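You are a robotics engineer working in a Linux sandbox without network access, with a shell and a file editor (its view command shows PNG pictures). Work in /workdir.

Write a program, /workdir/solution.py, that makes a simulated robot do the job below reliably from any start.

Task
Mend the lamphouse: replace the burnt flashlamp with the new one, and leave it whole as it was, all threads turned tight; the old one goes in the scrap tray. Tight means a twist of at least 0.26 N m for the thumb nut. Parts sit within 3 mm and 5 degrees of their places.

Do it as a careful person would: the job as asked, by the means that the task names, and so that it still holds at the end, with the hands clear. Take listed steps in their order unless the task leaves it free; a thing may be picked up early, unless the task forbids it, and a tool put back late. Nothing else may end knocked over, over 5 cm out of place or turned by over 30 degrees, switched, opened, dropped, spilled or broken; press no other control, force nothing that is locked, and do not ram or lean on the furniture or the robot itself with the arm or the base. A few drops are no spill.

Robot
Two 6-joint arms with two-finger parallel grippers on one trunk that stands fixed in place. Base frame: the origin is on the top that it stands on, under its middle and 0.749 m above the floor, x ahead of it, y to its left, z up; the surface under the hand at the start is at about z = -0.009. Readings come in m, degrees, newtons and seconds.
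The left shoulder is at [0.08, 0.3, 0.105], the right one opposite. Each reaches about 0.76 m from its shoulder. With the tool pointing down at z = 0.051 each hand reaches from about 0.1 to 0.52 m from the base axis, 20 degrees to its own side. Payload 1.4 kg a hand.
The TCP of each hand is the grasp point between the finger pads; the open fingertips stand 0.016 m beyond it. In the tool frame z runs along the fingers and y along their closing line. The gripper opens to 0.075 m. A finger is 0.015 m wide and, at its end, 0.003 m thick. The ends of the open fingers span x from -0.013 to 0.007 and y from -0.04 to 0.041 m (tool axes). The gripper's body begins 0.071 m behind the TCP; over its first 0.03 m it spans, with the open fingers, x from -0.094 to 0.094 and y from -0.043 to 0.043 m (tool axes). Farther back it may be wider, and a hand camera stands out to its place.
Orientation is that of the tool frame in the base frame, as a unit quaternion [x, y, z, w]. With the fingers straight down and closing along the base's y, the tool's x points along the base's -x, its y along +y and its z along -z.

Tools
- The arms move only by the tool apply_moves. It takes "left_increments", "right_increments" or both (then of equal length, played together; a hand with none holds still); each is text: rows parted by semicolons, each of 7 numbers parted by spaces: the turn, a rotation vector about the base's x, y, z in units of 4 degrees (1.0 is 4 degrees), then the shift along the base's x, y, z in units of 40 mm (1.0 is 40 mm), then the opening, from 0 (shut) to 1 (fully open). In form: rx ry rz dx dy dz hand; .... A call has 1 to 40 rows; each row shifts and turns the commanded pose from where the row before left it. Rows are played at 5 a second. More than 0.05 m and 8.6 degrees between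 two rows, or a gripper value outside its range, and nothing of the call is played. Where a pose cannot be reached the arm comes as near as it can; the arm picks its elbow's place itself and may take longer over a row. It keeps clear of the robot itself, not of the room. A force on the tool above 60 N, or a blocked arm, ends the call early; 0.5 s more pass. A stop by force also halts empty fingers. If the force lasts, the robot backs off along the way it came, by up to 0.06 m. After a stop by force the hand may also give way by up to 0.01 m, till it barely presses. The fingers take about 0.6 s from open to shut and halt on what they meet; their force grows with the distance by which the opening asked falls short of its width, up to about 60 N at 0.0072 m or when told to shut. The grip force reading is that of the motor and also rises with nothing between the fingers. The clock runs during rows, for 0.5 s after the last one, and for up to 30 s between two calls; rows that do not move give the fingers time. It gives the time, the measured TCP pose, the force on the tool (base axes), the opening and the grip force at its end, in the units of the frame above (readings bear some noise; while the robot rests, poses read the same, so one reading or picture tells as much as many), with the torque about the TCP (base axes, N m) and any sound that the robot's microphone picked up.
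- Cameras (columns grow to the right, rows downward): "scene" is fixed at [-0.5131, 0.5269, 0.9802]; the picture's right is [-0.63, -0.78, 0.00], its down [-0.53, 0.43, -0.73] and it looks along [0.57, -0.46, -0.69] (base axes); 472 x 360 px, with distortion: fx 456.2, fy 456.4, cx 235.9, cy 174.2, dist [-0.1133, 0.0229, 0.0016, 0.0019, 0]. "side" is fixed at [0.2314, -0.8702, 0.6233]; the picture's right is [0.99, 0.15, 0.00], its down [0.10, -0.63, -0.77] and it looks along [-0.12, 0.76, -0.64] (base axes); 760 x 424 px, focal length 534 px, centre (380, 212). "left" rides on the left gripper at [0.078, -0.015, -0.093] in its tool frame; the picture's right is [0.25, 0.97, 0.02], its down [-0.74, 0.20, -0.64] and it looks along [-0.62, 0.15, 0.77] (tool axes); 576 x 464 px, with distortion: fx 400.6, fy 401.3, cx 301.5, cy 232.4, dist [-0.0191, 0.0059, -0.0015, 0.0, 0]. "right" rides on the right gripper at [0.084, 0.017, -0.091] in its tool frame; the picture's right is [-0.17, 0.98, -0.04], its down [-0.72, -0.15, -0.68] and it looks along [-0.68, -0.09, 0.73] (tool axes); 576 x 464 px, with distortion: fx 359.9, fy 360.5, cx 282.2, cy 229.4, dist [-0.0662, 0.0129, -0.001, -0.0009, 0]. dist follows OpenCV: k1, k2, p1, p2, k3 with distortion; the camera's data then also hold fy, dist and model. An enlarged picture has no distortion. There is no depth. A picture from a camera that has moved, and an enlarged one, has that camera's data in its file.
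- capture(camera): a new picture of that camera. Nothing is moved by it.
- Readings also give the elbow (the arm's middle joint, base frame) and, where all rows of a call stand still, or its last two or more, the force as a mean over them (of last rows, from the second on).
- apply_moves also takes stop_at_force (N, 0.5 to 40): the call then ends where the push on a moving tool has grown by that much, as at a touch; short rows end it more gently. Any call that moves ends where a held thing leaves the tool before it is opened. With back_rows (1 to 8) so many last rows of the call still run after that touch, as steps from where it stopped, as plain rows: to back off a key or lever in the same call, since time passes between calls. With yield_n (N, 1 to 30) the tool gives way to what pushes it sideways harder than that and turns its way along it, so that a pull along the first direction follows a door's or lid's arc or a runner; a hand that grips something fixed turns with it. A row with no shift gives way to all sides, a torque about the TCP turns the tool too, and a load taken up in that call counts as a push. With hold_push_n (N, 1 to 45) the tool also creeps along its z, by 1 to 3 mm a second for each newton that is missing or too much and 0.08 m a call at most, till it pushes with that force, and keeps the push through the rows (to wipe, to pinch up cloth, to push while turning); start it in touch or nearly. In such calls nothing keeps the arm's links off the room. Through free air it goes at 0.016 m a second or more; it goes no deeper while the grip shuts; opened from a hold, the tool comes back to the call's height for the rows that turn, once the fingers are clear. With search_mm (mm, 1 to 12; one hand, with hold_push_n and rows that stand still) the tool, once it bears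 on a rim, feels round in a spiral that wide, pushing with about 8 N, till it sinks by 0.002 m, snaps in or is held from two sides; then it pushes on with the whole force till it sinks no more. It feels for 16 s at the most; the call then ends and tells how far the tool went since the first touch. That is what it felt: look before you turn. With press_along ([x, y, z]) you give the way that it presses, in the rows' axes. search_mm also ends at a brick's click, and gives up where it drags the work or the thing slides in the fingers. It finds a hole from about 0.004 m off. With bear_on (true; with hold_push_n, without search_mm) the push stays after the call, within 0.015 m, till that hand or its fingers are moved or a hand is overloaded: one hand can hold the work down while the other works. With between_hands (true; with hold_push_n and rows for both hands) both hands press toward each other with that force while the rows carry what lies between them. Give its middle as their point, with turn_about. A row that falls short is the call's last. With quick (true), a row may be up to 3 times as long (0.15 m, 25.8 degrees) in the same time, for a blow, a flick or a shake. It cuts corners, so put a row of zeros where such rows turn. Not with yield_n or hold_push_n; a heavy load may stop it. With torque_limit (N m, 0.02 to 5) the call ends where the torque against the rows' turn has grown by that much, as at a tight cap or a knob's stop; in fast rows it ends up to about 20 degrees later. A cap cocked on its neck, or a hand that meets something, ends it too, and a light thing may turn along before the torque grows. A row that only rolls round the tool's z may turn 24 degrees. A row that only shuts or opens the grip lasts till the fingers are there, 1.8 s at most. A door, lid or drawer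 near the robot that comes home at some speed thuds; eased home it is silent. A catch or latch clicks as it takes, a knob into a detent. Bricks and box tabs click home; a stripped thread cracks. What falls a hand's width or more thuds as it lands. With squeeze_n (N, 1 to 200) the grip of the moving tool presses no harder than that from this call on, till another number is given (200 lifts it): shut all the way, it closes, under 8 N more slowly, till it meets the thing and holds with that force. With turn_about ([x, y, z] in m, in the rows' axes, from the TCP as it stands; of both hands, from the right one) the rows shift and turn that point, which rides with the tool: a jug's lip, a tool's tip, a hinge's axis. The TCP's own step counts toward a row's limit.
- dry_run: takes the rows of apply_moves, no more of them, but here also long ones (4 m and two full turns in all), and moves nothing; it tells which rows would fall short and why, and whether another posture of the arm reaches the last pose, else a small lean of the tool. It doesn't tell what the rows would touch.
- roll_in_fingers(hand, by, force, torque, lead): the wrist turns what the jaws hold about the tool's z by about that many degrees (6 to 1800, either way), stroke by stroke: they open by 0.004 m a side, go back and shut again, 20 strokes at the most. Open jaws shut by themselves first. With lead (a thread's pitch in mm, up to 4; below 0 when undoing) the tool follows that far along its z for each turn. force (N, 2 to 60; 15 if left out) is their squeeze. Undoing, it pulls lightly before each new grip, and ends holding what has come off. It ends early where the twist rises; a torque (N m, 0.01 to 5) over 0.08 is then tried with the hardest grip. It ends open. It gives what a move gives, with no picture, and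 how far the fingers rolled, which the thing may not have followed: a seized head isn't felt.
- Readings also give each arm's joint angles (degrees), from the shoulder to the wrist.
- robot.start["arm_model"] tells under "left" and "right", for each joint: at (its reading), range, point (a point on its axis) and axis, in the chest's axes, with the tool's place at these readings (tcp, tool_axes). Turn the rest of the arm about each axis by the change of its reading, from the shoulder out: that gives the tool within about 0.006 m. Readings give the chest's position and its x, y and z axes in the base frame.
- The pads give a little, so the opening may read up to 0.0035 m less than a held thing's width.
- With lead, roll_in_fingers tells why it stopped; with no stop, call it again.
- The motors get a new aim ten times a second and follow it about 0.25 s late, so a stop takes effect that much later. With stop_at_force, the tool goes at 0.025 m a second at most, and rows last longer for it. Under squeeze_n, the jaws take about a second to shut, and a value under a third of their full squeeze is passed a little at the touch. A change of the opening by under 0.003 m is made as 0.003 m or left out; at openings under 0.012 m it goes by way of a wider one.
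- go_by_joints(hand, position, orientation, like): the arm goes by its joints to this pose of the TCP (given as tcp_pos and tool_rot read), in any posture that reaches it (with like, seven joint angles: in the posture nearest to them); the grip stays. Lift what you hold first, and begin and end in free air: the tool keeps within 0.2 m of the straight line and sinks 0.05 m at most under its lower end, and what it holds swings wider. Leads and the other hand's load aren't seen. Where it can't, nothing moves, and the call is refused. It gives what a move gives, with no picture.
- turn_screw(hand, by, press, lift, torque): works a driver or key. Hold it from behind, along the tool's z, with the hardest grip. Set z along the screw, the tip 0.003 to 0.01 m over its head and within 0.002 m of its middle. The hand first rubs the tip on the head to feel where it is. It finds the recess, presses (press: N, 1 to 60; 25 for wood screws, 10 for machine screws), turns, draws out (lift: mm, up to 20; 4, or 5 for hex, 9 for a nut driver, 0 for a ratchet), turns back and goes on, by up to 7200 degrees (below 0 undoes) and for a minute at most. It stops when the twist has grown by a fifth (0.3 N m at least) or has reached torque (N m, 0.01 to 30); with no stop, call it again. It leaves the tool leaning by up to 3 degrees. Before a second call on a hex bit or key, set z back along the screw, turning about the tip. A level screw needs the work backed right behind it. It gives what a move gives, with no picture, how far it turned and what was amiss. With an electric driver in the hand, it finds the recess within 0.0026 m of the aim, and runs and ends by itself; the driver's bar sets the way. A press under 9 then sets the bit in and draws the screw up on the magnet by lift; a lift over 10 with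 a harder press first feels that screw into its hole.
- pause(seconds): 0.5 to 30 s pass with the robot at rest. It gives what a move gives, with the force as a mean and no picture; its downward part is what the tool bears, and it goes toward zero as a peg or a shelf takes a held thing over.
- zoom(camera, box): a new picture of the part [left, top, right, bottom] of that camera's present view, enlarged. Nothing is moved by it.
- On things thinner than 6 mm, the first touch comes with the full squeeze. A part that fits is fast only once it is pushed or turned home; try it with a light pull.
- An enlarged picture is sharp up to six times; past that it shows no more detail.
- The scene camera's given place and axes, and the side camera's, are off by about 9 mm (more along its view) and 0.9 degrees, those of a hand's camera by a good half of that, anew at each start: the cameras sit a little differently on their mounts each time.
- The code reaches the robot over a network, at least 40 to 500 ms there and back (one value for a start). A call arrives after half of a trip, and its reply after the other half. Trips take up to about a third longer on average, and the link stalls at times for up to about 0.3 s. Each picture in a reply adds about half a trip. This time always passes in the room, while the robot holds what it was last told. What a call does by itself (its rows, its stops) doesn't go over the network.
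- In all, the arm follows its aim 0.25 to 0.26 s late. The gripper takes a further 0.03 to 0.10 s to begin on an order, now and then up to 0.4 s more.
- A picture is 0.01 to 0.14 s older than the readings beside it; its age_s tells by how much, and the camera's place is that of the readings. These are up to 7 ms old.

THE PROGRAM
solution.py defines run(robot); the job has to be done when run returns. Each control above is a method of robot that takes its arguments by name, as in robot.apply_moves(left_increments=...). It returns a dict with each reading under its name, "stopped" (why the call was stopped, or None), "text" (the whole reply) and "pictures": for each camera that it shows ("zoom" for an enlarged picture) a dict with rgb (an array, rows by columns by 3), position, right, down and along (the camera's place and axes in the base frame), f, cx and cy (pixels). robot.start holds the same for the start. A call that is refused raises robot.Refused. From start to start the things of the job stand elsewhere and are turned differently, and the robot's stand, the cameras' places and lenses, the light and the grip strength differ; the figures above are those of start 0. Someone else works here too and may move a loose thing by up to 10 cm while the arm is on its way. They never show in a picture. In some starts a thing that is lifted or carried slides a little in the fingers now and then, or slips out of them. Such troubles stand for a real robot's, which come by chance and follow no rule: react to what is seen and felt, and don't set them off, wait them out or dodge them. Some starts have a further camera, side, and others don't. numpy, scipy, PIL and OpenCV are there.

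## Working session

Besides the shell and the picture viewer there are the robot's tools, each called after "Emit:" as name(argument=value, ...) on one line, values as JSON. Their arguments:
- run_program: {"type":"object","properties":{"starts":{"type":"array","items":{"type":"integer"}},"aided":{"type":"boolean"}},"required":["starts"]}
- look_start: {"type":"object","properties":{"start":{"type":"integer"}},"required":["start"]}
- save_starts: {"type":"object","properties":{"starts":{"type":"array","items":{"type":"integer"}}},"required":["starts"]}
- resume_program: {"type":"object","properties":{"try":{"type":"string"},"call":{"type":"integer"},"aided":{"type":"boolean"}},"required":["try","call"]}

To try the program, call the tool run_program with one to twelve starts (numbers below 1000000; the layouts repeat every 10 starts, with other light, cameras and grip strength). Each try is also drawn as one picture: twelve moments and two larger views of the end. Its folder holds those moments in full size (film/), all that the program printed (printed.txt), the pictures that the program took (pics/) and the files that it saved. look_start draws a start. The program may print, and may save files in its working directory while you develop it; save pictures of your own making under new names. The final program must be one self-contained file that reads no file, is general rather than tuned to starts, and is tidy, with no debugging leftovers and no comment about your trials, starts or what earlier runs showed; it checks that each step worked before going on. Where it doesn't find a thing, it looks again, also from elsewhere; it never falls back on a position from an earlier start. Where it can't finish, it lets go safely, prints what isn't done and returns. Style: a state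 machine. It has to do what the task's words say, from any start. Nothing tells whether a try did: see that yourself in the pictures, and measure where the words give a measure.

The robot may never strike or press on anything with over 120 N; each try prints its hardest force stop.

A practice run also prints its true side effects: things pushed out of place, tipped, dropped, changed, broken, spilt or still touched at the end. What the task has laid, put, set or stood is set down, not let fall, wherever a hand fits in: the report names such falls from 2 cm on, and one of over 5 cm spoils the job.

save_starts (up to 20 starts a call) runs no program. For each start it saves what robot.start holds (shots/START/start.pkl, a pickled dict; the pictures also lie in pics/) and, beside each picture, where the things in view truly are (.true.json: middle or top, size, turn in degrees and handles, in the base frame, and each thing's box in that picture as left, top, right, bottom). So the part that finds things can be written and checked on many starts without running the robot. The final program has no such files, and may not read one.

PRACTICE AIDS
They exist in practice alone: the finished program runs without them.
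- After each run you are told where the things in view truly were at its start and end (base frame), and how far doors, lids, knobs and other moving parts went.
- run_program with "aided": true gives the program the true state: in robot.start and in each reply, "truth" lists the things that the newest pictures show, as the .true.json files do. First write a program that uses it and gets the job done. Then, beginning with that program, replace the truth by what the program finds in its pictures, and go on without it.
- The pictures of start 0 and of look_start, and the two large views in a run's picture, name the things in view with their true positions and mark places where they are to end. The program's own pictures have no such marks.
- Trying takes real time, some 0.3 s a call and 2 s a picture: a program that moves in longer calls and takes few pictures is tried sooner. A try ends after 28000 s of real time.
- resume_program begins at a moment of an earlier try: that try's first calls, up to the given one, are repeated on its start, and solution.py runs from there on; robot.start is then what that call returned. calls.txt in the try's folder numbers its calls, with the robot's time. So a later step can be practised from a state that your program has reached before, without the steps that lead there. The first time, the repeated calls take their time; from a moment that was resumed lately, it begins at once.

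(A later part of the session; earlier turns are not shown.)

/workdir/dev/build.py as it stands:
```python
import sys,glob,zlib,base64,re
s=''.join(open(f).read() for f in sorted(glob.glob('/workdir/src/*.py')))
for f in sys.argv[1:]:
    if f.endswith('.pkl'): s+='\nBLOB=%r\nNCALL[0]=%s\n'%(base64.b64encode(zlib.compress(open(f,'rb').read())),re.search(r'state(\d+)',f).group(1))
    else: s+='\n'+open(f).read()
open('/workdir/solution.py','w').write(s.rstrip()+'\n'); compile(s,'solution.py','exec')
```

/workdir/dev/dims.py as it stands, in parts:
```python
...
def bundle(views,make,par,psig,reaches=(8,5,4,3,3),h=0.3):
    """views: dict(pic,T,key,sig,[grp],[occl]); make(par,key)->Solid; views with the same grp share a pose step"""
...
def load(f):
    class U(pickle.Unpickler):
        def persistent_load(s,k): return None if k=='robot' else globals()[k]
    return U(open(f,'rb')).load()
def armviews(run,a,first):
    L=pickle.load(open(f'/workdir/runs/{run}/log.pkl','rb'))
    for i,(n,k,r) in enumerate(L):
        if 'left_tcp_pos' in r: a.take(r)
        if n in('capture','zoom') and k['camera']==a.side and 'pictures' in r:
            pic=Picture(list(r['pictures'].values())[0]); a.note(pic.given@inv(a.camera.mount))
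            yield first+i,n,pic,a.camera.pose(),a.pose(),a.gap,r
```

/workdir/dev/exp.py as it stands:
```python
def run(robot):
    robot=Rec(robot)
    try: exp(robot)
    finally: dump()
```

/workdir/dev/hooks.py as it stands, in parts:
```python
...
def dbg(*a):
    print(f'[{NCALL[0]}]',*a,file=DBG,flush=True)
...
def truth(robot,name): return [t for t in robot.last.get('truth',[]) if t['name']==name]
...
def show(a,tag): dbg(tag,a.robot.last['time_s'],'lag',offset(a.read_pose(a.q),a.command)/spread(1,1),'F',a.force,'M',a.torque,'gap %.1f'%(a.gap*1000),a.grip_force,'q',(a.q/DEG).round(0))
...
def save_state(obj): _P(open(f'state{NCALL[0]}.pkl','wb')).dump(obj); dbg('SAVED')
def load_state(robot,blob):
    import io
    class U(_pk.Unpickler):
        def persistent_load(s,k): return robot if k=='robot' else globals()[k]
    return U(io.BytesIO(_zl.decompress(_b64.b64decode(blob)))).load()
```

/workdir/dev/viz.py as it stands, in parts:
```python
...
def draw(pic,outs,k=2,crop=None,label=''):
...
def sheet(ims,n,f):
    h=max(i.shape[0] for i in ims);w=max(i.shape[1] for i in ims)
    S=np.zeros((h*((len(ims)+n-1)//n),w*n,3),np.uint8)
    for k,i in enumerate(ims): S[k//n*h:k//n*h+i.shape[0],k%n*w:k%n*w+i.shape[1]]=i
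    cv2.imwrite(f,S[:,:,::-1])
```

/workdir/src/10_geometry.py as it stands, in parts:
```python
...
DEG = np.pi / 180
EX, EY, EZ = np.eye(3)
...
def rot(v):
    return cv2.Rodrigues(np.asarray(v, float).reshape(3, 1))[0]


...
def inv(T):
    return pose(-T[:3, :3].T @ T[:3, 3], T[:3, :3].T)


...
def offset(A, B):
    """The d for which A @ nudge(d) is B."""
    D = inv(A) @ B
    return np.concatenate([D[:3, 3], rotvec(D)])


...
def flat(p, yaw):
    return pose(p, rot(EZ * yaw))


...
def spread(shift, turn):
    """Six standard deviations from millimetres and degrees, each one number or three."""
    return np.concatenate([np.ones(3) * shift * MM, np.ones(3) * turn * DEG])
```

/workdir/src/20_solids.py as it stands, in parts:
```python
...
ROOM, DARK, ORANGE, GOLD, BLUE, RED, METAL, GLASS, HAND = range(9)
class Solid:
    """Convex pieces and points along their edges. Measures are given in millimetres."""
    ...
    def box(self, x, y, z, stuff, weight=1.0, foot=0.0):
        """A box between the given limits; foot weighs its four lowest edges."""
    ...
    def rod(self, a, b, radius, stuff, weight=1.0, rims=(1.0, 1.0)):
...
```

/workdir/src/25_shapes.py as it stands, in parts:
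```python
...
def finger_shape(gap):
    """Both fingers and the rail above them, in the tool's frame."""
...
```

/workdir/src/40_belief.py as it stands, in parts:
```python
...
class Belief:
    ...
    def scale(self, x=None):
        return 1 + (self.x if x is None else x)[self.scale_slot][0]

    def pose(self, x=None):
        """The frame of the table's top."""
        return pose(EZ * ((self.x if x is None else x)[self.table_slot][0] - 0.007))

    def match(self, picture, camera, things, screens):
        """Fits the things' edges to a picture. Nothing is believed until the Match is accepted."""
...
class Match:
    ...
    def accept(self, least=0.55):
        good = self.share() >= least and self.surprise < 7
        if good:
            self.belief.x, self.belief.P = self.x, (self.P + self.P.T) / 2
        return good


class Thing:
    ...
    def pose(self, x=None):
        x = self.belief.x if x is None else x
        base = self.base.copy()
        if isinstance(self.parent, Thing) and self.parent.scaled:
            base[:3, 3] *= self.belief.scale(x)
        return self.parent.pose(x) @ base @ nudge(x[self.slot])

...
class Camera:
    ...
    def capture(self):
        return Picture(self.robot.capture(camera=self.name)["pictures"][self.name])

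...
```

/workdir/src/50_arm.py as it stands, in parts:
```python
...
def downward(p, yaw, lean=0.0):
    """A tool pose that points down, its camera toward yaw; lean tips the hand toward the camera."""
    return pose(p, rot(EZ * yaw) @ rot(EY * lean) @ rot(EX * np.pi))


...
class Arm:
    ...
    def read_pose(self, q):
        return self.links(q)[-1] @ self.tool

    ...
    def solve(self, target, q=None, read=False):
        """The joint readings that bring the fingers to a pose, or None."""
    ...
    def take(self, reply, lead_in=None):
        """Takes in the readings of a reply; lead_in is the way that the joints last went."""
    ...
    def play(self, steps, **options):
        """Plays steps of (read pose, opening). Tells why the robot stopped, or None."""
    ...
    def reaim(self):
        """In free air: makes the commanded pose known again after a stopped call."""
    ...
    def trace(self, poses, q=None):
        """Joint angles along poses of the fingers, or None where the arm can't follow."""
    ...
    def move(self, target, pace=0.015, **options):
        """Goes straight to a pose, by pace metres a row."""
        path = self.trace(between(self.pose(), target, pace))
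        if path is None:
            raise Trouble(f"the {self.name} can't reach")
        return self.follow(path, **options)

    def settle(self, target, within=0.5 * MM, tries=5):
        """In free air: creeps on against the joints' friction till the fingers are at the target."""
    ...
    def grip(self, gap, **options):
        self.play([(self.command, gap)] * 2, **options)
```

View /workdir/view/m.png

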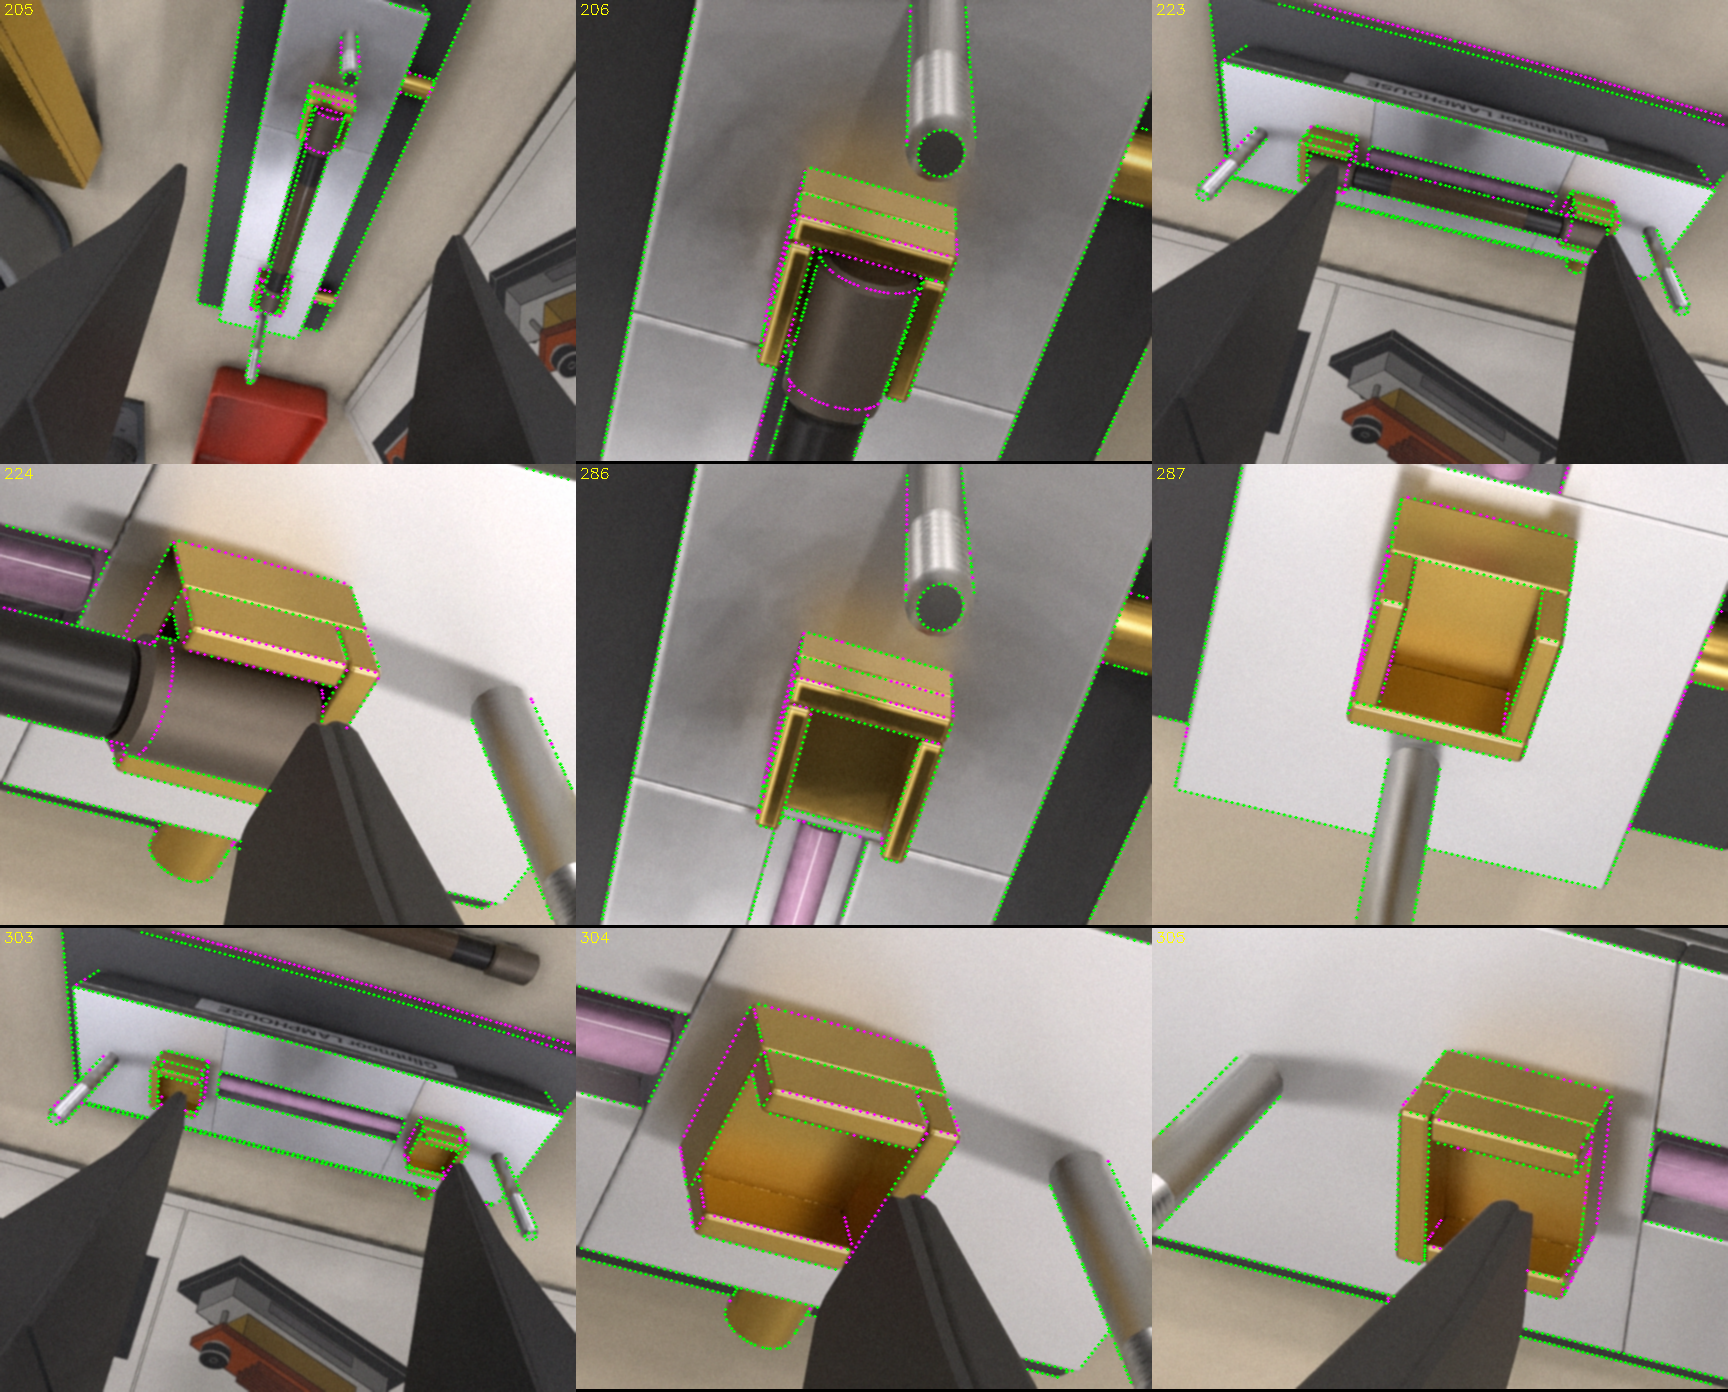

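```bash
cd /workdir && cat > dev/t7.py <<'EOF'
from dims import *
B,a,body,hood,plate,nuts=load('runs/009_start5/state151.pkl'); s=.9435
views=[];g=0
Cr=flat((.187-.008,.361,B.pose()[2,3]),-81*DEG)
for i,n,pic,C,H,gap,r in armviews('009_start5',a,69):
    if n=='capture': g=i
    if i>220: views.append(dict(pic=pic,T=inv(C)@Cr,key='lamp',sig=spread(5,2),grp=g,occl=[(finger_shape(gap),inv(C)@H)],i=i,n=n))
def make(p,key):
    b=Solid(s).box((-70,70),(-p['by'],p['by']),(0,p['kz']),BLUE,foot=1)
    for e in(-1,1):
        b.box((e*p['x0'],e*p['x2']),(-p['y2'],p['y2']),(p['kz'],p['z0']),BLUE,foot=1)
        b.box((e*p['x1'],e*p['x2']),(-p['y2'],p['y2']),(p['z0'],p['z1']),BLUE)
        for f in(-1,1): b.box((e*p['x0'],e*p['x3']),(f*p['y0'],f*p['y1']),(p['z0'],p['z1']),BLUE)
        b.rod((p['lx']+e*p['c0'],p['ly'],p['lz']),(p['lx']+e*p['c1'],p['ly'],p['lz']),6,METAL)
    b.rod((p['lx']-p['c0'],p['ly'],p['lz']),(p['lx']+p['c0'],p['ly'],p['lz']),5,METAL,rims=(0,0))
    return b
par=dict(by=24,kz=4,x0=45,x1=61,x2=65,x3=61,y0=7,y1=11,y2=11,z0=14,z1=20,lx=0,ly=0,lz=20,c0=44.5,c1=59.5)
caps=[v for v in views if v['n']=='capture']
bundle(caps,make,par,{'*':.3},reaches=(40,30,20,12,8,5))
for v in views:
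    c=[c for c in caps if c['grp']==v['grp']][0]
    if c is not v: v['T']=v['T']@inv(c['T0'])@c['T']
par=bundle(views,make,par,{'*':2.5},reaches=(20,12,8,5,4,3))
sheet([draw(v['pic'],[v['o']],1,label=str(v['i'])) for v in views],4,'view/m.png')
EOF
time python3 dev/t7.py;  python3 -c "
from PIL import Image
im=Image.open('/workdir/view/m.png'); im.thumbnail((2000,2000)); im.save('/workdir/view/m.png')"
cat > dev/t8.py <<'EOF'
from dims import *
B,a,*_=load('runs/009_start5/state151.pkl')
L=pickle.load(open('runs/010_start5/log.pkl','rb'))
cmd=a.command.copy()
for i,(n,k,r) in enumerate(L):
    if n!='apply_moves': continue
    rows=[np.array(x.split(),float) for x in k['left_increments'].split(';')]
    for w in rows: cmd=pose(cmd[:3,3]+w[3:6]*.04,rot(w[:3]*4*DEG)@cmd[:3,:3])
    q0=a.q.copy(); a.take(r); qc=a.solve(cmd,a.q,read=True)
    if i<45 or 88<i<125: print(151+i,len(rows),'dq',(a.q-q0)/DEG,'lag',(qc-a.q)/DEG,a.force)
EOF
python3 dev/t8.py
```

```text
rms 0.6281801815804987
by=24.10~0.10, kz=4.02~0.24, x0=45.44~0.17, x1=61.22~0.21, x2=65.39~0.17, x3=61.00~0.23, y0=7.09~0.13, y1=10.84~0.12, y2=10.93~0.12, z0=14.07~0.28, z1=20.07~0.22, lx=-0.01~0.17, ly=-0.35~0.10, lz=19.84~0.23, c0=44.47~0.20, c1=59.27~0.20
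rms 0.5807074702362174
by=23.89~0.03, kz=2.89~0.49, x0=46.22~0.04, x1=62.34~0.07, x2=66.09~0.06, x3=62.02~0.07, y0=7.06~0.03, y1=10.87~0.02, y2=10.93~0.02, z0=12.05~0.49, z1=18.20~0.47, lx=0.05~0.04, ly=-0.40~0.02, lz=18.19~0.48, c0=43.07~0.05, c1=59.21~0.07
152 8 dq [21.16 12.29 -6.4  -6.52  0.18 -8.66] lag [ 0.09  0.3  -0.07 -0.17  0.12 -0.17] [-1.2  0.6 -0.8]
153 6 dq [-0.06  0.35  2.35 -3.2  -0.07 -0.13] lag [ 0.17  0.39  0.59 -0.44  0.22 -0.09] [-0.14 -0.16  0.24]
155 2 dq [ 0.07  0.26  0.19 -0.16  0.14 -0.18] lag [ 0.1   0.13  0.4  -0.28  0.08  0.09] [-0.06  0.18  0.22]
156 4 dq [ 0.05  0.55  1.41 -1.95  0.    0.05] lag [ 0.01 -0.03  0.71 -0.59 -0.01  0.05] [ 0.27 -0.47  0.51]
157 4 dq [-0.09  0.09  0.46 -0.69 -0.07 -0.01] lag [ 0.11  0.01  0.8  -0.56  0.08  0.07] [0.06 0.13 0.76]
158 4 dq [ 0.09 -0.06  0.54 -0.44  0.11  0.  ] lag [-0.06  0.15  0.63 -0.56 -0.05  0.07] [ 0.36 -0.29  0.28]
159 4 dq [ 0.04  0.05  0.53 -0.58  0.    0.04] lag [-0.01  0.19  0.47 -0.43 -0.02  0.03] [ 0.36 -0.3   0.26]
160 4 dq [ 0.02  0.06  0.3  -0.25 -0.04  0.02] lag [-0.02  0.23  0.53 -0.64  0.02  0.02] [ 0.77 -0.25  3.09]
161 4 dq [-0.03 -0.11  0.12 -0.15 -0.07 -0.03] lag [ 0.02  0.45  0.77 -0.94  0.09  0.06] [ 0.38 -0.88  4.37]
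162 4 dq [ 0.11  0.04 -0.01  0.    0.11  0.11] lag [-0.12  0.49  1.13 -1.4  -0.04 -0.05] [ 0.7  -0.83  6.03]
163 4 dq [-0.01  0.04  0.01 -0.04 -0.   -0.01] lag [-0.08  0.57  1.48 -1.81 -0.01 -0.02] [ 0.48 -0.78  8.29]
164 4 dq [-0.  0.  0. -0.  0. -0.] lag [-0.08  0.68  1.83 -2.26 -0.   -0.02] [ 0.48 -0.89  9.61]
170 4 dq [ 0.13 -0.38 -5.56  7.02 -0.01  0.06] lag [-0.31 -0.52 -0.4   0.12  0.01 -0.12] [ 0.2  1.3 -0.4]
171 5 dq [ -4.61 -10.06   3.73   5.66   0.03  -4.53] lag [-0.87 -0.22  0.35 -0.15 -0.05 -0.79] [-0.3 -0.6 -0.2]
175 5 dq [ 4.32  9.38 -3.36 -5.71 -0.04  4.25] lag [-0.18  0.17 -0.43 -0.12  0.04  0.21] [-0.1  0.3  0. ]
177 5 dq [  0.38   2.61   8.07 -11.51   0.07   0.46] lag [-0.28 -0.19  0.74 -0.28 -0.02 -0.28] [-0.4 -0.3  0.1]
178 2 dq [-0.08  0.07  0.84 -0.33 -0.09 -0.08] lag [-0.4  -0.42  0.5  -0.13  0.04 -0.41] [-0.2  0.3  0.1]
179 2 dq [-0.14 -0.03  0.01  0.02 -0.    0.02] lag [-0.46 -0.61  0.42 -0.07  0.06 -0.58] [ 0.3 -0.4  1. ]
180 2 dq [-0.22 -0.2   0.19 -0.09  0.03 -0.22] lag [-0.42 -0.61  0.16  0.11  0.05 -0.52] [ 0.  -1.  -0.9]
181 2 dq [-0.08 -0.09  0.07  0.02 -0.   -0.08] lag [-0.47 -0.57 -0.14  0.25  0.05 -0.46] [ 0.6 -0.2 -0.4]
182 2 dq [-0.16  0.04 -0.08  0.39 -0.01 -0.16] lag [-0.37 -0.6  -0.35  0.01  0.06 -0.25] [-0.2  0.4 -0.2]
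184 2 dq [ 0.03 -0.22 -0.13  0.1  -0.03  0.03] lag [-0.4  -0.39 -0.22 -0.09  0.1  -0.28] [-0.17 -0.19 -0.44]
186 6 dq [ 0.3   0.04 -1.08  1.29  0.04  0.06] lag [-0.25 -0.45 -1.01  0.99  0.02  0.09] [ 0.07  0.49 -2.37]
188 7 dq [ 0.17  0.03 -2.61  3.56  0.03  0.17] lag [-0.1  -1.03 -0.11 -0.22  0.    0.02] [ 0.14  0.26 -2.53]
190 6 dq [-0.05 -0.56 -1.42  1.7  -0.14 -0.05] lag [-0.02 -0.95 -0.58  0.42  0.16  0.1 ] [ 0.03  0.02 -2.53]
192 9 dq [ 0.16 -0.67 -3.75  4.45  0.12  0.56] lag [-0.26 -0.92 -0.75  0.53  0.08 -0.46] [ 0.23  0.16 -2.92]
195 10 dq [ 24.59 -15.32  11.59   2.71  -0.01  24.59] lag [ 0.28 -0.98  0.39  0.35  0.25  0.07] [-0.3 -0.9 -1.7]
240 7 dq [-1.9  10.16 -9.93 -0.47  0.05 37.94] lag [-0.37 -0.09  0.11 -0.47 -0.04 -0.2 ] [-0.7  1.9 -1. ]
241 5 dq [ -0.33   1.29   8.18 -10.33  -0.06   0.07] lag [-0.32  0.03  0.73 -0.47 -0.07 -0.17] [ 0.5 -0.9  0.5]
242 2 dq [-0.3   0.07  0.49 -0.46 -0.05 -0.05] lag [-0.28 -0.01  0.82 -0.38 -0.09 -0.26] [-0.7 -0.5  0. ]
243 2 dq [-0.08 -0.15  0.44 -0.29 -0.   -0.  ] lag [-0.21  0.11  0.56 -0.09 -0.13 -0.37] [-0.1 -0.7 -0.1]
244 2 dq [ 0.05  0.1  -0.11  0.15  0.07  0.05] lag [-0.21  0.09  0.5  -0.02 -0.24 -0.53] [0.5 0.2 0. ]
245 2 dq [-0.06  0.14 -0.01  0.26 -0.27 -0.62] lag [-0.11 -0.05  0.43 -0.15 -0.06 -0.05] [-0.4 -0.3  0.2]
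246 2 dq [ 0.11  0.01 -0.04  0.07  0.12  0.44] lag [-0.17 -0.17  0.41 -0.25 -0.1  -0.2 ] [-1.2 -0.3 -0.3]
248 4 dq [ 0.05  0.63  1.63 -2.99  0.01  0.05] lag [ 0.05  0.11  0.79 -0.59 -0.05 -0.07] [0.3 0.1 0.8]
249 2 dq [ 0.06 -0.    0.81 -0.81  0.    0.06] lag [ 0.07  0.21  0.62 -0.29 -0.1  -0.19] [0.6 0.6 0.2]
250 2 dq [-0.03  0.38 -0.01  0.32 -0.12 -0.35] lag [ 0.18 -0.07  0.62 -0.47 -0.02  0.07] [-0.4  1.5 -0.1]
251 2 dq [ 0.15 -0.12  0.08 -0.14  0.19  0.31] lag [ 0.1  -0.16  0.55 -0.4  -0.18 -0.11] [ 0.2  0.3 -0.6]
252 2 dq [ 0.02 -0.01  0.01 -0.    0.    0.02] lag [ 0.14 -0.27  0.48 -0.37 -0.26 -0.19] [ 0.2 -0.5  0.8]
253 2 dq [ 0.03  0.13 -0.19  0.21 -0.3  -0.37] lag [ 0.17 -0.51  0.61 -0.55 -0.05  0.11] [-0.3 -0.4 -1. ]
255 2 dq [ 0.16 -0.02  0.02  0.07  0.22  0.15] lag [ 0.02 -0.49  0.59 -0.62 -0.27 -0.04] [ 0.26 -0.24 -0.04]
257 5 dq [-0.05  0.   -0.41  0.77 -0.01 -0.05] lag [-0.09 -0.57 -0.52  0.33 -0.07  0.15] [ 0.18  0.42 -1.1 ]
259 5 dq [-0.01 -0.07 -1.23  1.56  0.04  0.4 ] lag [-0.07 -0.77 -0.17  0.02 -0.1  -0.25] [-0.06  0.02 -0.8 ]
261 5 dq [-0.12 -0.25 -1.01  1.08 -0.18 -0.12] lag [-0.01 -0.78 -0.06  0.15  0.08 -0.13] [ 0.13 -0.1  -0.55]
263 5 dq [-0.   -0.01 -0.71  1.23  0.07 -0.  ] lag [-0.07 -1.04 -0.27  0.13  0.01 -0.14] [ 0.08 -0.07 -0.61]
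265 7 dq [-0.19 -0.45 -1.9   2.36 -0.   -0.03] lag [ 0.06 -1.03 -0.25  0.08  0.01 -0.16] [-0.16 -0.3  -1.1 ]
267 10 dq [-0.03 -0.66 -6.17  6.83 -0.   -0.11] lag [-0.13 -1.12 -0.08  0.05  0.02 -0.12] [-0.06 -0.15 -0.75]
270 8 dq [ -0.14  12.05 -17.06  -3.47  -1.79   9.93] lag [ 0.09  0.05 -0.13 -0.35 -0.33  0.23] [ 0.   1.4 -0.8]
272 8 dq [  4.61  12.27 -15.22  -7.03  -1.22   5.55] lag [ 0.29 -0.26  1.21 -1.44 -0.19  0.  ] [-0.4  0.3  0. ]
274 7 dq [  3.4   15.47 -17.39  -0.43   0.37   2.67] lag [ 0.09 -0.12  0.65 -0.78  0.09  0.14] [ 0.2  0.3 -0.3]
real	0m6.118s
user	0m7.167s
sys	0m0.237s
```

View /workdir/view/m.png

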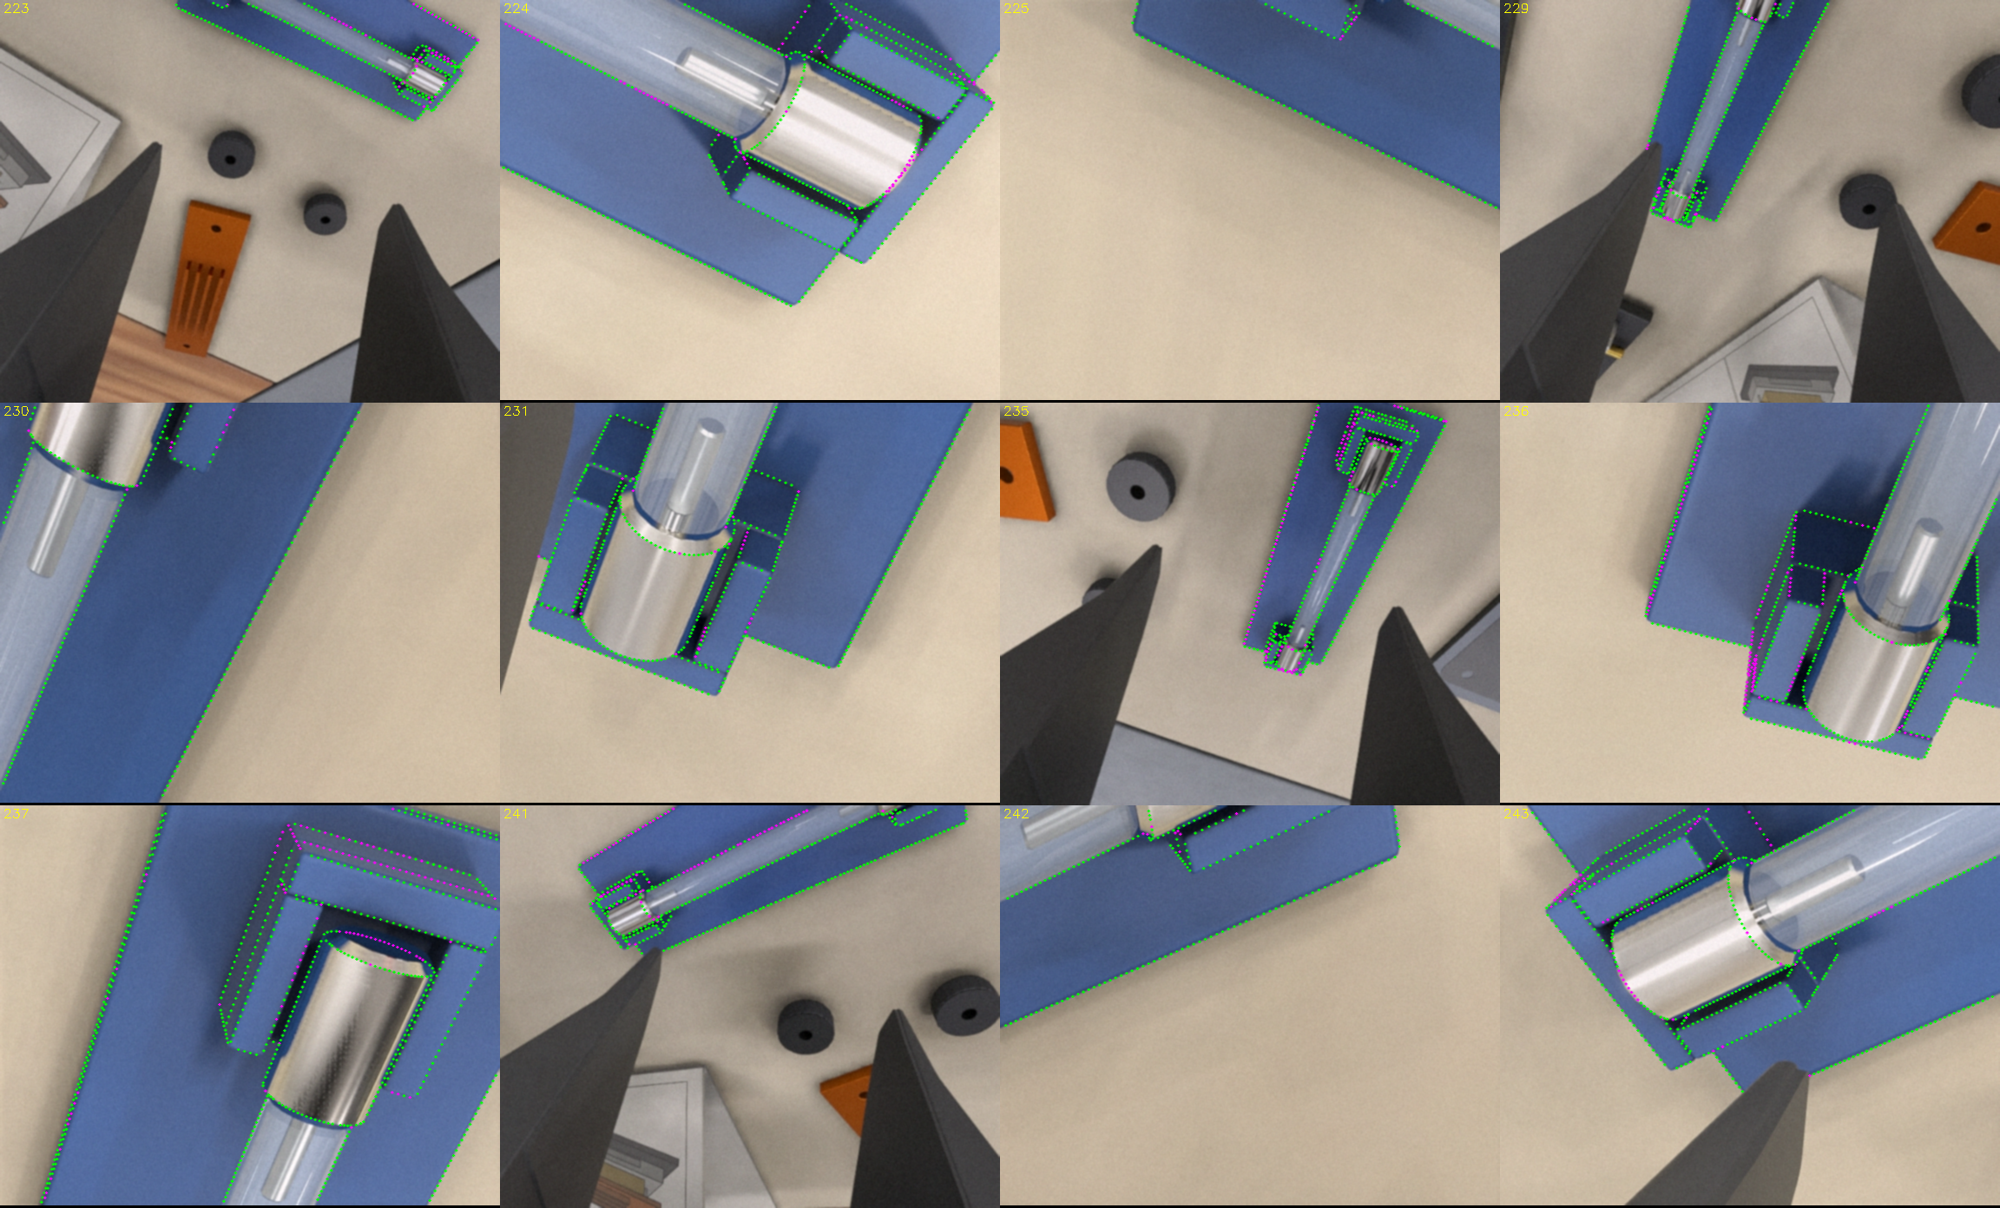

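```bash
cd /workdir
cat > dev/e7.py <<'EOF'
def exp(robot):
    B,a,body,hood,plate,nuts=load_state(robot,BLOB)
    house=[body,hood,plate,nuts[1]]
    def look(things=None):
        things=things or house
        return B.match(a.camera.look(),a.camera,list(things),[a]+[t for t in house if t not in things]).accept()
    def tr(*names):
        robot.capture(camera='side'); dbg('TRUE',[(t['centre'],t['yaw']) for n in ('thumb nut','lamphouse body') for t in truth(robot,n)][-2:])
    a.reaim(); C=a.command.copy()
    for ax in range(3):
        out=[]
        for v in list(range(1,11))+list(range(9,-11,-1))+list(range(-9,1)):
            a.play([(pose(np.eye(3)[ax]*v*.0005)@C,a.asked)]); out.append((v*.5,*((a.read_pose(a.q)-C)[:3,3]*1000)))
            if v in(10,-10): a.take(robot.pause(seconds=1.5)); out.append((v*.5,*((a.read_pose(a.q)-C)[:3,3]*1000)))
        dbg('axis',ax); print(np.array2string(np.array(out).T,precision=1,max_line_width=400),file=DBG)
    s=B.scale(); zt=B.pose()[2,3]
    n=nuts[1]
    p=n.pose()[:3,3]+EZ*(.023); w=.0273*s
    way=a.base-p; mid=np.arctan2(way[1],way[0]); half=100*DEG
    a.asked=w+.016
    a.move(downward(p+EZ*.04,mid),.025); look()
    T=downward(p+EZ*.02,mid+half); a.move(T); a.settle(T); look()
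    p=n.pose()[:3,3]+EZ*(.023); T=downward(p,mid+half); a.move(T,.008); a.settle(T); look(); show(a,'at')
    N=20
    for k in range(5):
        fw=a.trace([downward(p,mid+half-2*half*i/N) for i in range(N+1)]); g=w-.005
        a.grip(g)
        r=a.play([(a.read_pose(q),g) for q in fw],torque_limit=.15); show(a,'stroke'); tr()
        if r: break
        a.play([(a.command,w+.014)]+[(a.read_pose(q),w+.014) for q in fw[::-2]],quick=True)
    dbg(robot.last['text'])
    a.grip(w+.014); a.reaim(); T=downward(p,mid+30*DEG); a.move(T); a.settle(T); look(); tr()
    save_state((B,a,body,hood,plate,nuts))
    a.grip(0); C=a.command.copy(); R0=a.pose()
    for k in (0,1,2,3,4,5,6,7,8,10,12,14,16,19,22,25,30,35,40,50,60):
        a.play([(C@pose(R=rot(EZ*k*DEG)),0)]*3); show(a,'twist %d went %.1f'%(k,offset(R0,a.pose())[5]/DEG))
        if k in (4,8,16,25,40,60): tr()
EOF
python3 dev/build.py dev/hooks.py dev/exp.py dev/e7.py runs/007_start5/state69.pkl
```

```text
(no output)
```

Emit:
resume_program(try="007_start5", call=69, aided=true)

```text
start 5: the program ran to its end; ended at 305 s after 185 calls; force stops 0; side effects: wj nut2 is still touched; picture: runs/011_start5/film.png
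truly, at the start (base frame, m): lamphouse body middle [0.186, 0.088, 0.034], turned -91.0 degrees; new flashlamp middle [0.187, 0.361, 0.015], turned 99.0 degrees; reflector hood middle [0.186, 0.088, 0.041], turned -91.0 degrees; clamp plate middle [0.186, 0.089, 0.063], turned -91.0 degrees; thumb nut middle [0.188, 0.169, 0.069], turned -91.0 degrees; thumb nut middle [0.185, 0.008, 0.07], turned 151.0 degrees; scrap top [0.206, -0.189, 0.0], turned -92.0 degrees; lamp cradle middle [0.187, 0.361, 0.005], turned -81.0 degrees; scrap tray middle [0.206, -0.189, 0.01], turned -92.0 degrees; leaflet middle [0.378, 0.084, 0.128], turned -92.0 degrees; leaflet middle [0.579, 0.13, 0.128], turned 88.0 degrees; white tray middle [0.765, -0.458, 0.011], turned 88.0 degrees
truly, at the end (base frame, m): lamphouse body middle [0.187, 0.089, 0.034], turned -92.0 degrees; new flashlamp middle [0.187, 0.361, 0.015], turned 99.0 degrees; reflector hood middle [0.186, 0.089, 0.041], turned -91.0 degrees; clamp plate middle [0.187, 0.088, 0.063], turned -92.0 degrees; thumb nut middle [0.27, 0.36, 0.003], turned 17.0 degrees; thumb nut middle [0.185, 0.008, 0.07], turned -146.0 degrees; scrap top [0.206, -0.189, 0.0], turned -92.0 degrees; leaflet middle [0.378, 0.084, 0.128], turned -92.0 degrees; scrap tray middle [0.206, -0.189, 0.01], turned -92.0 degrees; lamp cradle middle [0.187, 0.361, 0.005], turned -81.0 degrees; white tray middle [0.765, -0.458, 0.011], turned 88.0 degrees; leaflet middle [0.579, 0.13, 0.128], turned 88.0 degrees
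```

```bash
cd /workdir && cut -c1-260 runs/011_start5/dbg.txt
```

```text
[112] axis 0
[[ 0.5  1.   1.5  2.   2.5  3.   3.5  4.   4.5  5.   5.   4.5  4.   3.5  3.   2.5  2.   1.5  1.   0.5  0.  -0.5 -1.  -1.5 -2.  -2.5 -3.  -3.5 -4.  -4.5 -5.  -5.  -4.5 -4.  -3.5 -3.  -2.5 -2.  -1.5 -1.  -0.5  0. ]
 [ 0.2  0.2  0.3  0.3  0.3  0.3  0.6  1.3  1.8  1.8  1.8  1.8  1.8  1.6  1.5  1.5  1.5  1.2  1.3  1.1  0.8  0.8 -0.  -0.  -0.  -0.4 -1.4 -1.4 -3.1 -3.1 -3.6 -3.6 -3.5 -3.5 -3.5 -3.3 -3.3 -3.3 -3.2 -3.2 -3.2 -2.2]
 [ 0.1  0.4  0.7  0.7  0.7  0.5  1.1  0.5  0.3  0.3  0.3  0.3  0.3  0.2  0.4  0.   0.  -0.2 -0.2 -0.3 -0.6 -0.6 -0.5 -0.8 -0.8 -0.7 -0.1 -0.2  0.6  0.6  0.2  0.2  0.3  0.3  0.3  0.7  0.7  0.7  0.8  0.8  0.8  0.9]
 [-0.1 -0.1 -0.1 -0.1 -0.1 -0.6 -1.  -1.2 -1.4 -1.4 -1.4 -1.4 -1.4 -1.3 -1.2 -1.2 -1.2 -0.9 -0.9 -0.4 -0.3 -0.3  0.1 -0.  -0.   0.2  0.6  0.6 -0.1 -0.1  0.2  0.2  0.1  0.1  0.1 -0.  -0.  -0.  -0.3 -0.3 -0.3 -0.8]]
[154] axis 1
[[ 0.5  1.   1.5  2.   2.5  3.   3.5  4.   4.5  5.   5.   4.5  4.   3.5  3.   2.5  2.   1.5  1.   0.5  0.  -0.5 -1.  -1.5 -2.  -2.5 -3.  -3.5 -4.  -4.5 -5.  -5.  -4.5 -4.  -3.5 -3.  -2.5 -2.  -1.5 -1.  -0.5  0. ]
 [-2.2 -2.  -1.3 -1.3 -1.3 -1.6 -1.3 -1.3 -0.9 -0.9 -0.9 -0.9 -0.9 -0.5 -0.5 -0.5 -0.7 -0.6 -0.7 -0.7 -0.8 -1.1 -1.1 -1.3 -1.5 -1.1 -1.3 -1.4 -1.6 -1.9 -0.9 -0.9 -0.9 -0.9 -0.8 -0.8 -0.8 -0.7 -0.7 -0.7 -0.5 -0.2]
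 [ 0.9  1.2  0.9  1.1  1.1  1.7  3.3  3.2  4.   4.   4.   4.   4.   3.8  3.7  3.5  3.3  2.8  2.7  2.7  1.9  0.8  0.8  0.4 -0.2 -1.1 -1.8 -1.9 -2.  -3.7 -4.1 -4.2 -4.2 -3.8 -3.6 -3.6 -3.6 -2.9 -2.9 -2.9 -2.  -1.5]
 [-0.8 -0.8 -0.8 -0.8 -0.8 -0.6 -0.6 -0.6 -0.5 -0.5 -0.5 -0.5 -0.5 -0.6 -0.6 -0.6 -0.5 -0.6 -0.7 -0.7 -0.6 -1.2 -1.2 -1.  -1.  -1.8 -1.8 -1.7 -1.6 -1.8 -0.8 -0.8 -0.8 -0.9 -0.9 -0.9 -0.9 -0.9 -0.9 -0.9 -0.8 -0.9]]
[196] axis 2
[[ 0.5  1.   1.5  2.   2.5  3.   3.5  4.   4.5  5.   5.   4.5  4.   3.5  3.   2.5  2.   1.5  1.   0.5  0.  -0.5 -1.  -1.5 -2.  -2.5 -3.  -3.5 -4.  -4.5 -5.  -5.  -4.5 -4.  -3.5 -3.  -2.5 -2.  -1.5 -1.  -0.5  0. ]
 [-0.1 -0.1 -0.7 -0.6 -1.7 -1.5 -1.8 -2.1 -1.3 -1.4 -1.4 -1.3 -1.2 -1.2 -0.6 -0.2 -0.2 -0.3 -0.  -0.  -0.  -0.   0.8  0.4  0.2  0.2  0.5  0.5  0.4  0.4  0.9  0.9  0.9  0.7  0.7  0.4 -0.4 -0.2 -0.2 -0.6 -0.5 -0.4]
 [-1.6 -1.3 -0.7 -0.7 -0.4 -0.6 -0.6 -0.5 -0.5 -0.6 -0.6 -0.7 -0.8 -0.8 -0.7  0.  -0.1 -0.1 -0.5 -0.5 -0.5 -0.5 -0.5 -0.5 -0.4 -0.4  0.   0.  -0.1 -0.1  0.1  0.1  0.1 -0.1 -0.1  0.1 -0.6 -0.3 -0.3 -0.1  0.   0.4]
 [-0.7 -0.7 -0.7 -0.7 -0.3 -0.4 -0.  -0.   1.6  1.8  1.8  1.7  1.7  1.7  1.3  1.3  1.3  1.4  1.   1.   1.   1.   0.5 -0.1 -1.5 -2.5 -2.5 -2.5 -3.5 -3.5 -4.4 -4.4 -4.4 -4.3 -4.3 -4.2 -4.1 -4.1 -4.1 -3.  -3.  -2.2]]
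[198]   fit left 0.78 z=2.8 d=1.3mm/0.2 | body=0.62/35 hood=0.00/0 plate=0.84/47 nut1=0.89/24
[202]   fit left 0.72 z=3.6 d=0.7mm/0.2 | body=0.83/53 hood=0.07/7 plate=0.64/64 nut1=0.88/25
[209]   fit left 0.76 z=2.6 d=0.5mm/0.1 | body=0.80/52 hood=0.05/8 plate=0.75/56 nut1=0.92/28
[209] at 250.7 lag [ 0.13  1.57  2.32 -0.46  0.36  0.26] F [-1.4  0.   0. ] M [ 0.01 -0.04 -0.03] gap 41.4 0.1 q [ 61.   9. 104.  64.  90.  90.]
[211] stroke 257.3 lag [ 0.6   0.86 -0.91 -0.46  0.33  0.94] F [ 0.2 -0.1  1. ] M [-0.25  0.03  0.02] gap 23.0 21.2 q [ 77.  10. 103.  65.  90. -93.]
[212] TRUE [([0.185, 0.008, 0.07], -52.0), ([0.186, 0.088, 0.034], -91.0)]
[215] apply_moves {'stopped': 'stopped in row 19 (left hand): the held thing left the tool; the commanded pose is now the measured one', 'stopped in row 19 (left hand)': 'the held thing left the tool; the commanded pose is now the measured one'}
[215] stroke 266.7 lag [0. 0. 0. 0. 0. 0.] F [-0.2  0.1  0.6] M [-0.03  0.02  0.01] gap 19.4 0.0 q [ 77.  14.  98.  65.  86. -71.]
[216] TRUE [([0.185, 0.008, 0.07], -103.0), ([0.186, 0.088, 0.034], -91.0)]
[216] taken
[225]   fit left 0.86 z=2.4 d=0.4mm/0.2 | body=0.77/29 hood=0.30/7 plate=0.97/57 nut1=0.88/27
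[226] TRUE [([0.185, 0.008, 0.07], -103.0), ([0.186, 0.088, 0.034], -91.0)]
[226] SAVED
[228] twist 0 went 0.0 280.6 lag [ 0.13  2.28 -1.64 -0.46 -0.23 -0.03] F [ 0.45  0.34 -0.16] M [-0.08  0.28  0.12] gap 23.0 58.8 q [65. 19. 92. 67. 90. 24.]
[229] twist 1 went -0.0 281.8 lag [-0.19  2.68 -1.63 -0.36 -0.27  0.97] F [0.63 0.36 0.37] M [-0.09  0.3   0.09] gap 23.0 59.2 q [65. 19. 92. 67. 90. 24.]
[230] twist 2 went 0.2 283.0 lag [-0.33  2.95 -1.64 -0.47 -0.23  1.61] F [ 0.88  0.44 -0.14] M [-0.05  0.28  0.22] gap 23.0 59.0 q [65. 19. 92. 67. 90. 24.]
[231] twist 3 went 0.4 284.1 lag [-0.61  3.07 -1.53 -0.52 -0.33  2.35] F [-1.    0.01  0.17] M [0.04 0.01 0.22] gap 23.0 58.8 q [65. 19. 92. 67. 90. 24.]
[232] twist 4 went 0.8 285.3 lag [-0.68  3.57 -1.54 -0.54 -0.33  2.88] F [-1.47 -0.72  0.02] M [ 0.18 -0.23  0.29] gap 23.0 59.1 q [65. 19. 92. 67. 90. 24.]
[233] TRUE [([0.185, 0.008, 0.07], -104.0), ([0.187, 0.088, 0.034], -91.0)]
[234] twist 5 went 1.4 286.6 lag [-0.43  3.51 -1.45 -0.61 -0.18  3.27] F [-1.91 -1.53  0.24] M [ 0.14 -0.2   0.38] gap 23.0 58.9 q [65. 19. 92. 67. 90. 23.]
[235] twist 6 went 2.0 287.8 lag [-0.46  3.59 -1.44 -0.48 -0.12  3.65] F [-1.6  -1.02  1.18] M [ 0.15 -0.15  0.4 ] gap 23.0 59.0 q [65. 19. 92. 67. 90. 22.]
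[236] twist 7 went 3.1 288.9 lag [-0.53  3.45 -1.53 -0.44 -0.27  3.56] F [-2.39  0.09 -0.22] M [ 0.1  -0.14  0.37] gap 23.0 59.1 q [65. 19. 92. 67. 90. 21.]
[237] twist 8 went 4.0 290.1 lag [-0.2   3.6  -1.45 -0.63 -0.07  3.69] F [-2.13 -2.02  2.08] M [ 0.22 -0.33  0.42] gap 23.0 59.2 q [65. 19. 92. 67. 90. 21.]
[238] TRUE [([0.185, 0.008, 0.07], -108.0), ([0.187, 0.088, 0.034], -91.0)]
[239] twist 10 went 5.6 291.4 lag [-0.17  3.67 -1.46 -0.82 -0.12  4.06] F [-1.53 -1.33  1.25] M [ 0.16 -0.09  0.5 ] gap 23.0 59.0 q [65. 19. 92. 67. 90. 19.]
[240] twist 12 went 7.5 292.6 lag [-0.2   3.54 -1.55 -0.75 -0.16  4.2 ] F [-2.01 -0.52  0.1 ] M [ 0.15 -0.06  0.43] gap 23.0 58.9 q [66. 19. 92. 67. 90. 18.]
[241] twist 14 went 9.4 293.9 lag [-0.15  3.62 -1.55 -0.74 -0.05  4.31] F [-1.71 -0.37  0.27] M [ 0.14 -0.08  0.47] gap 23.0 59.0 q [66. 19. 92. 67. 90. 16.]
[242] twist 16 went 11.3 295.1 lag [ 0.49  3.77 -1.58 -0.89  0.02  4.36] F [-0.88 -1.86  2.07] M [ 0.15 -0.05  0.5 ] gap 23.0 59.1 q [66. 19. 92. 67. 90. 14.]
[243] TRUE [([0.185, 0.008, 0.07], -115.0), ([0.187, 0.088, 0.034], -91.0)]
[244] twist 19 went 14.3 296.3 lag [ 0.46  3.71 -1.58 -0.95  0.04  4.44] F [-0.64 -0.76  0.59] M [ 0.05 -0.07  0.59] gap 23.0 59.2 q [66. 19. 91. 67. 89. 11.]
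[245] twist 22 went 17.0 297.5 lag [ 0.56  3.99 -1.59 -1.11  0.13  4.73] F [ 0.32 -1.35  2.09] M [0.21 0.01 0.56] gap 23.0 59.3 q [67. 19. 91. 67. 89.  9.]
[246] twist 25 went 19.7 298.8 lag [ 0.8   3.87 -1.49 -1.1   0.26  5.05] F [-1.06 -1.13 -0.11] M [ 0.15 -0.01  0.62] gap 23.0 58.8 q [67. 19. 91. 67. 89.  7.]
[247] TRUE [([0.185, 0.008, 0.07], -123.0), ([0.187, 0.088, 0.034], -91.0)]
[248] twist 30 went 24.2 300.1 lag [ 1.01  3.97 -1.5  -1.12  0.41  5.53] F [-0.87 -0.69 -0.89] M [0.14 0.09 0.65] gap 23.0 58.7 q [68. 19. 91. 67. 89.  3.]
[249] twist 35 went 28.9 301.3 lag [ 1.62  3.66 -1.61 -1.13  0.58  5.83] F [-0.92 -1.82  2.68] M [ 0.2  -0.02  0.71] gap 23.0 58.8 q [68. 19. 91. 66. 89. -1.]
[250] twist 40 went 33.6 302.5 lag [ 2.01  3.55 -1.62 -1.11  0.59  6.15] F [-1.59 -1.23 -0.08] M [0.22 0.01 0.74] gap 23.0 59.2 q [69. 19. 91. 67. 89. -6.]
[251] TRUE [([0.185, 0.008, 0.07], -137.0), ([0.187, 0.088, 0.034], -91.0)]
[252] twist 50 went 43.2 303.7 lag [ 3.13  3.72 -1.62 -0.91  0.45  6.53] F [-1.99 -1.15  0.02] M [-0.11 -0.34  0.82] gap 23.0 59.3 q [ 70.  19.  91.  67.  90. -14.]
[253] twist 60 went 53.9 304.9 lag [ 2.71  3.46 -1.17 -0.82  0.57  5.91] F [-1.8  -0.79 -0.59] M [-0.03 -0.22  0.71] gap 24.1 58.9 q [ 71.  18.  92.  67.  90. -23.]
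[254] TRUE [([0.185, 0.008, 0.07], -146.0), ([0.187, 0.089, 0.034], -92.0)]
[254] real s 157
```

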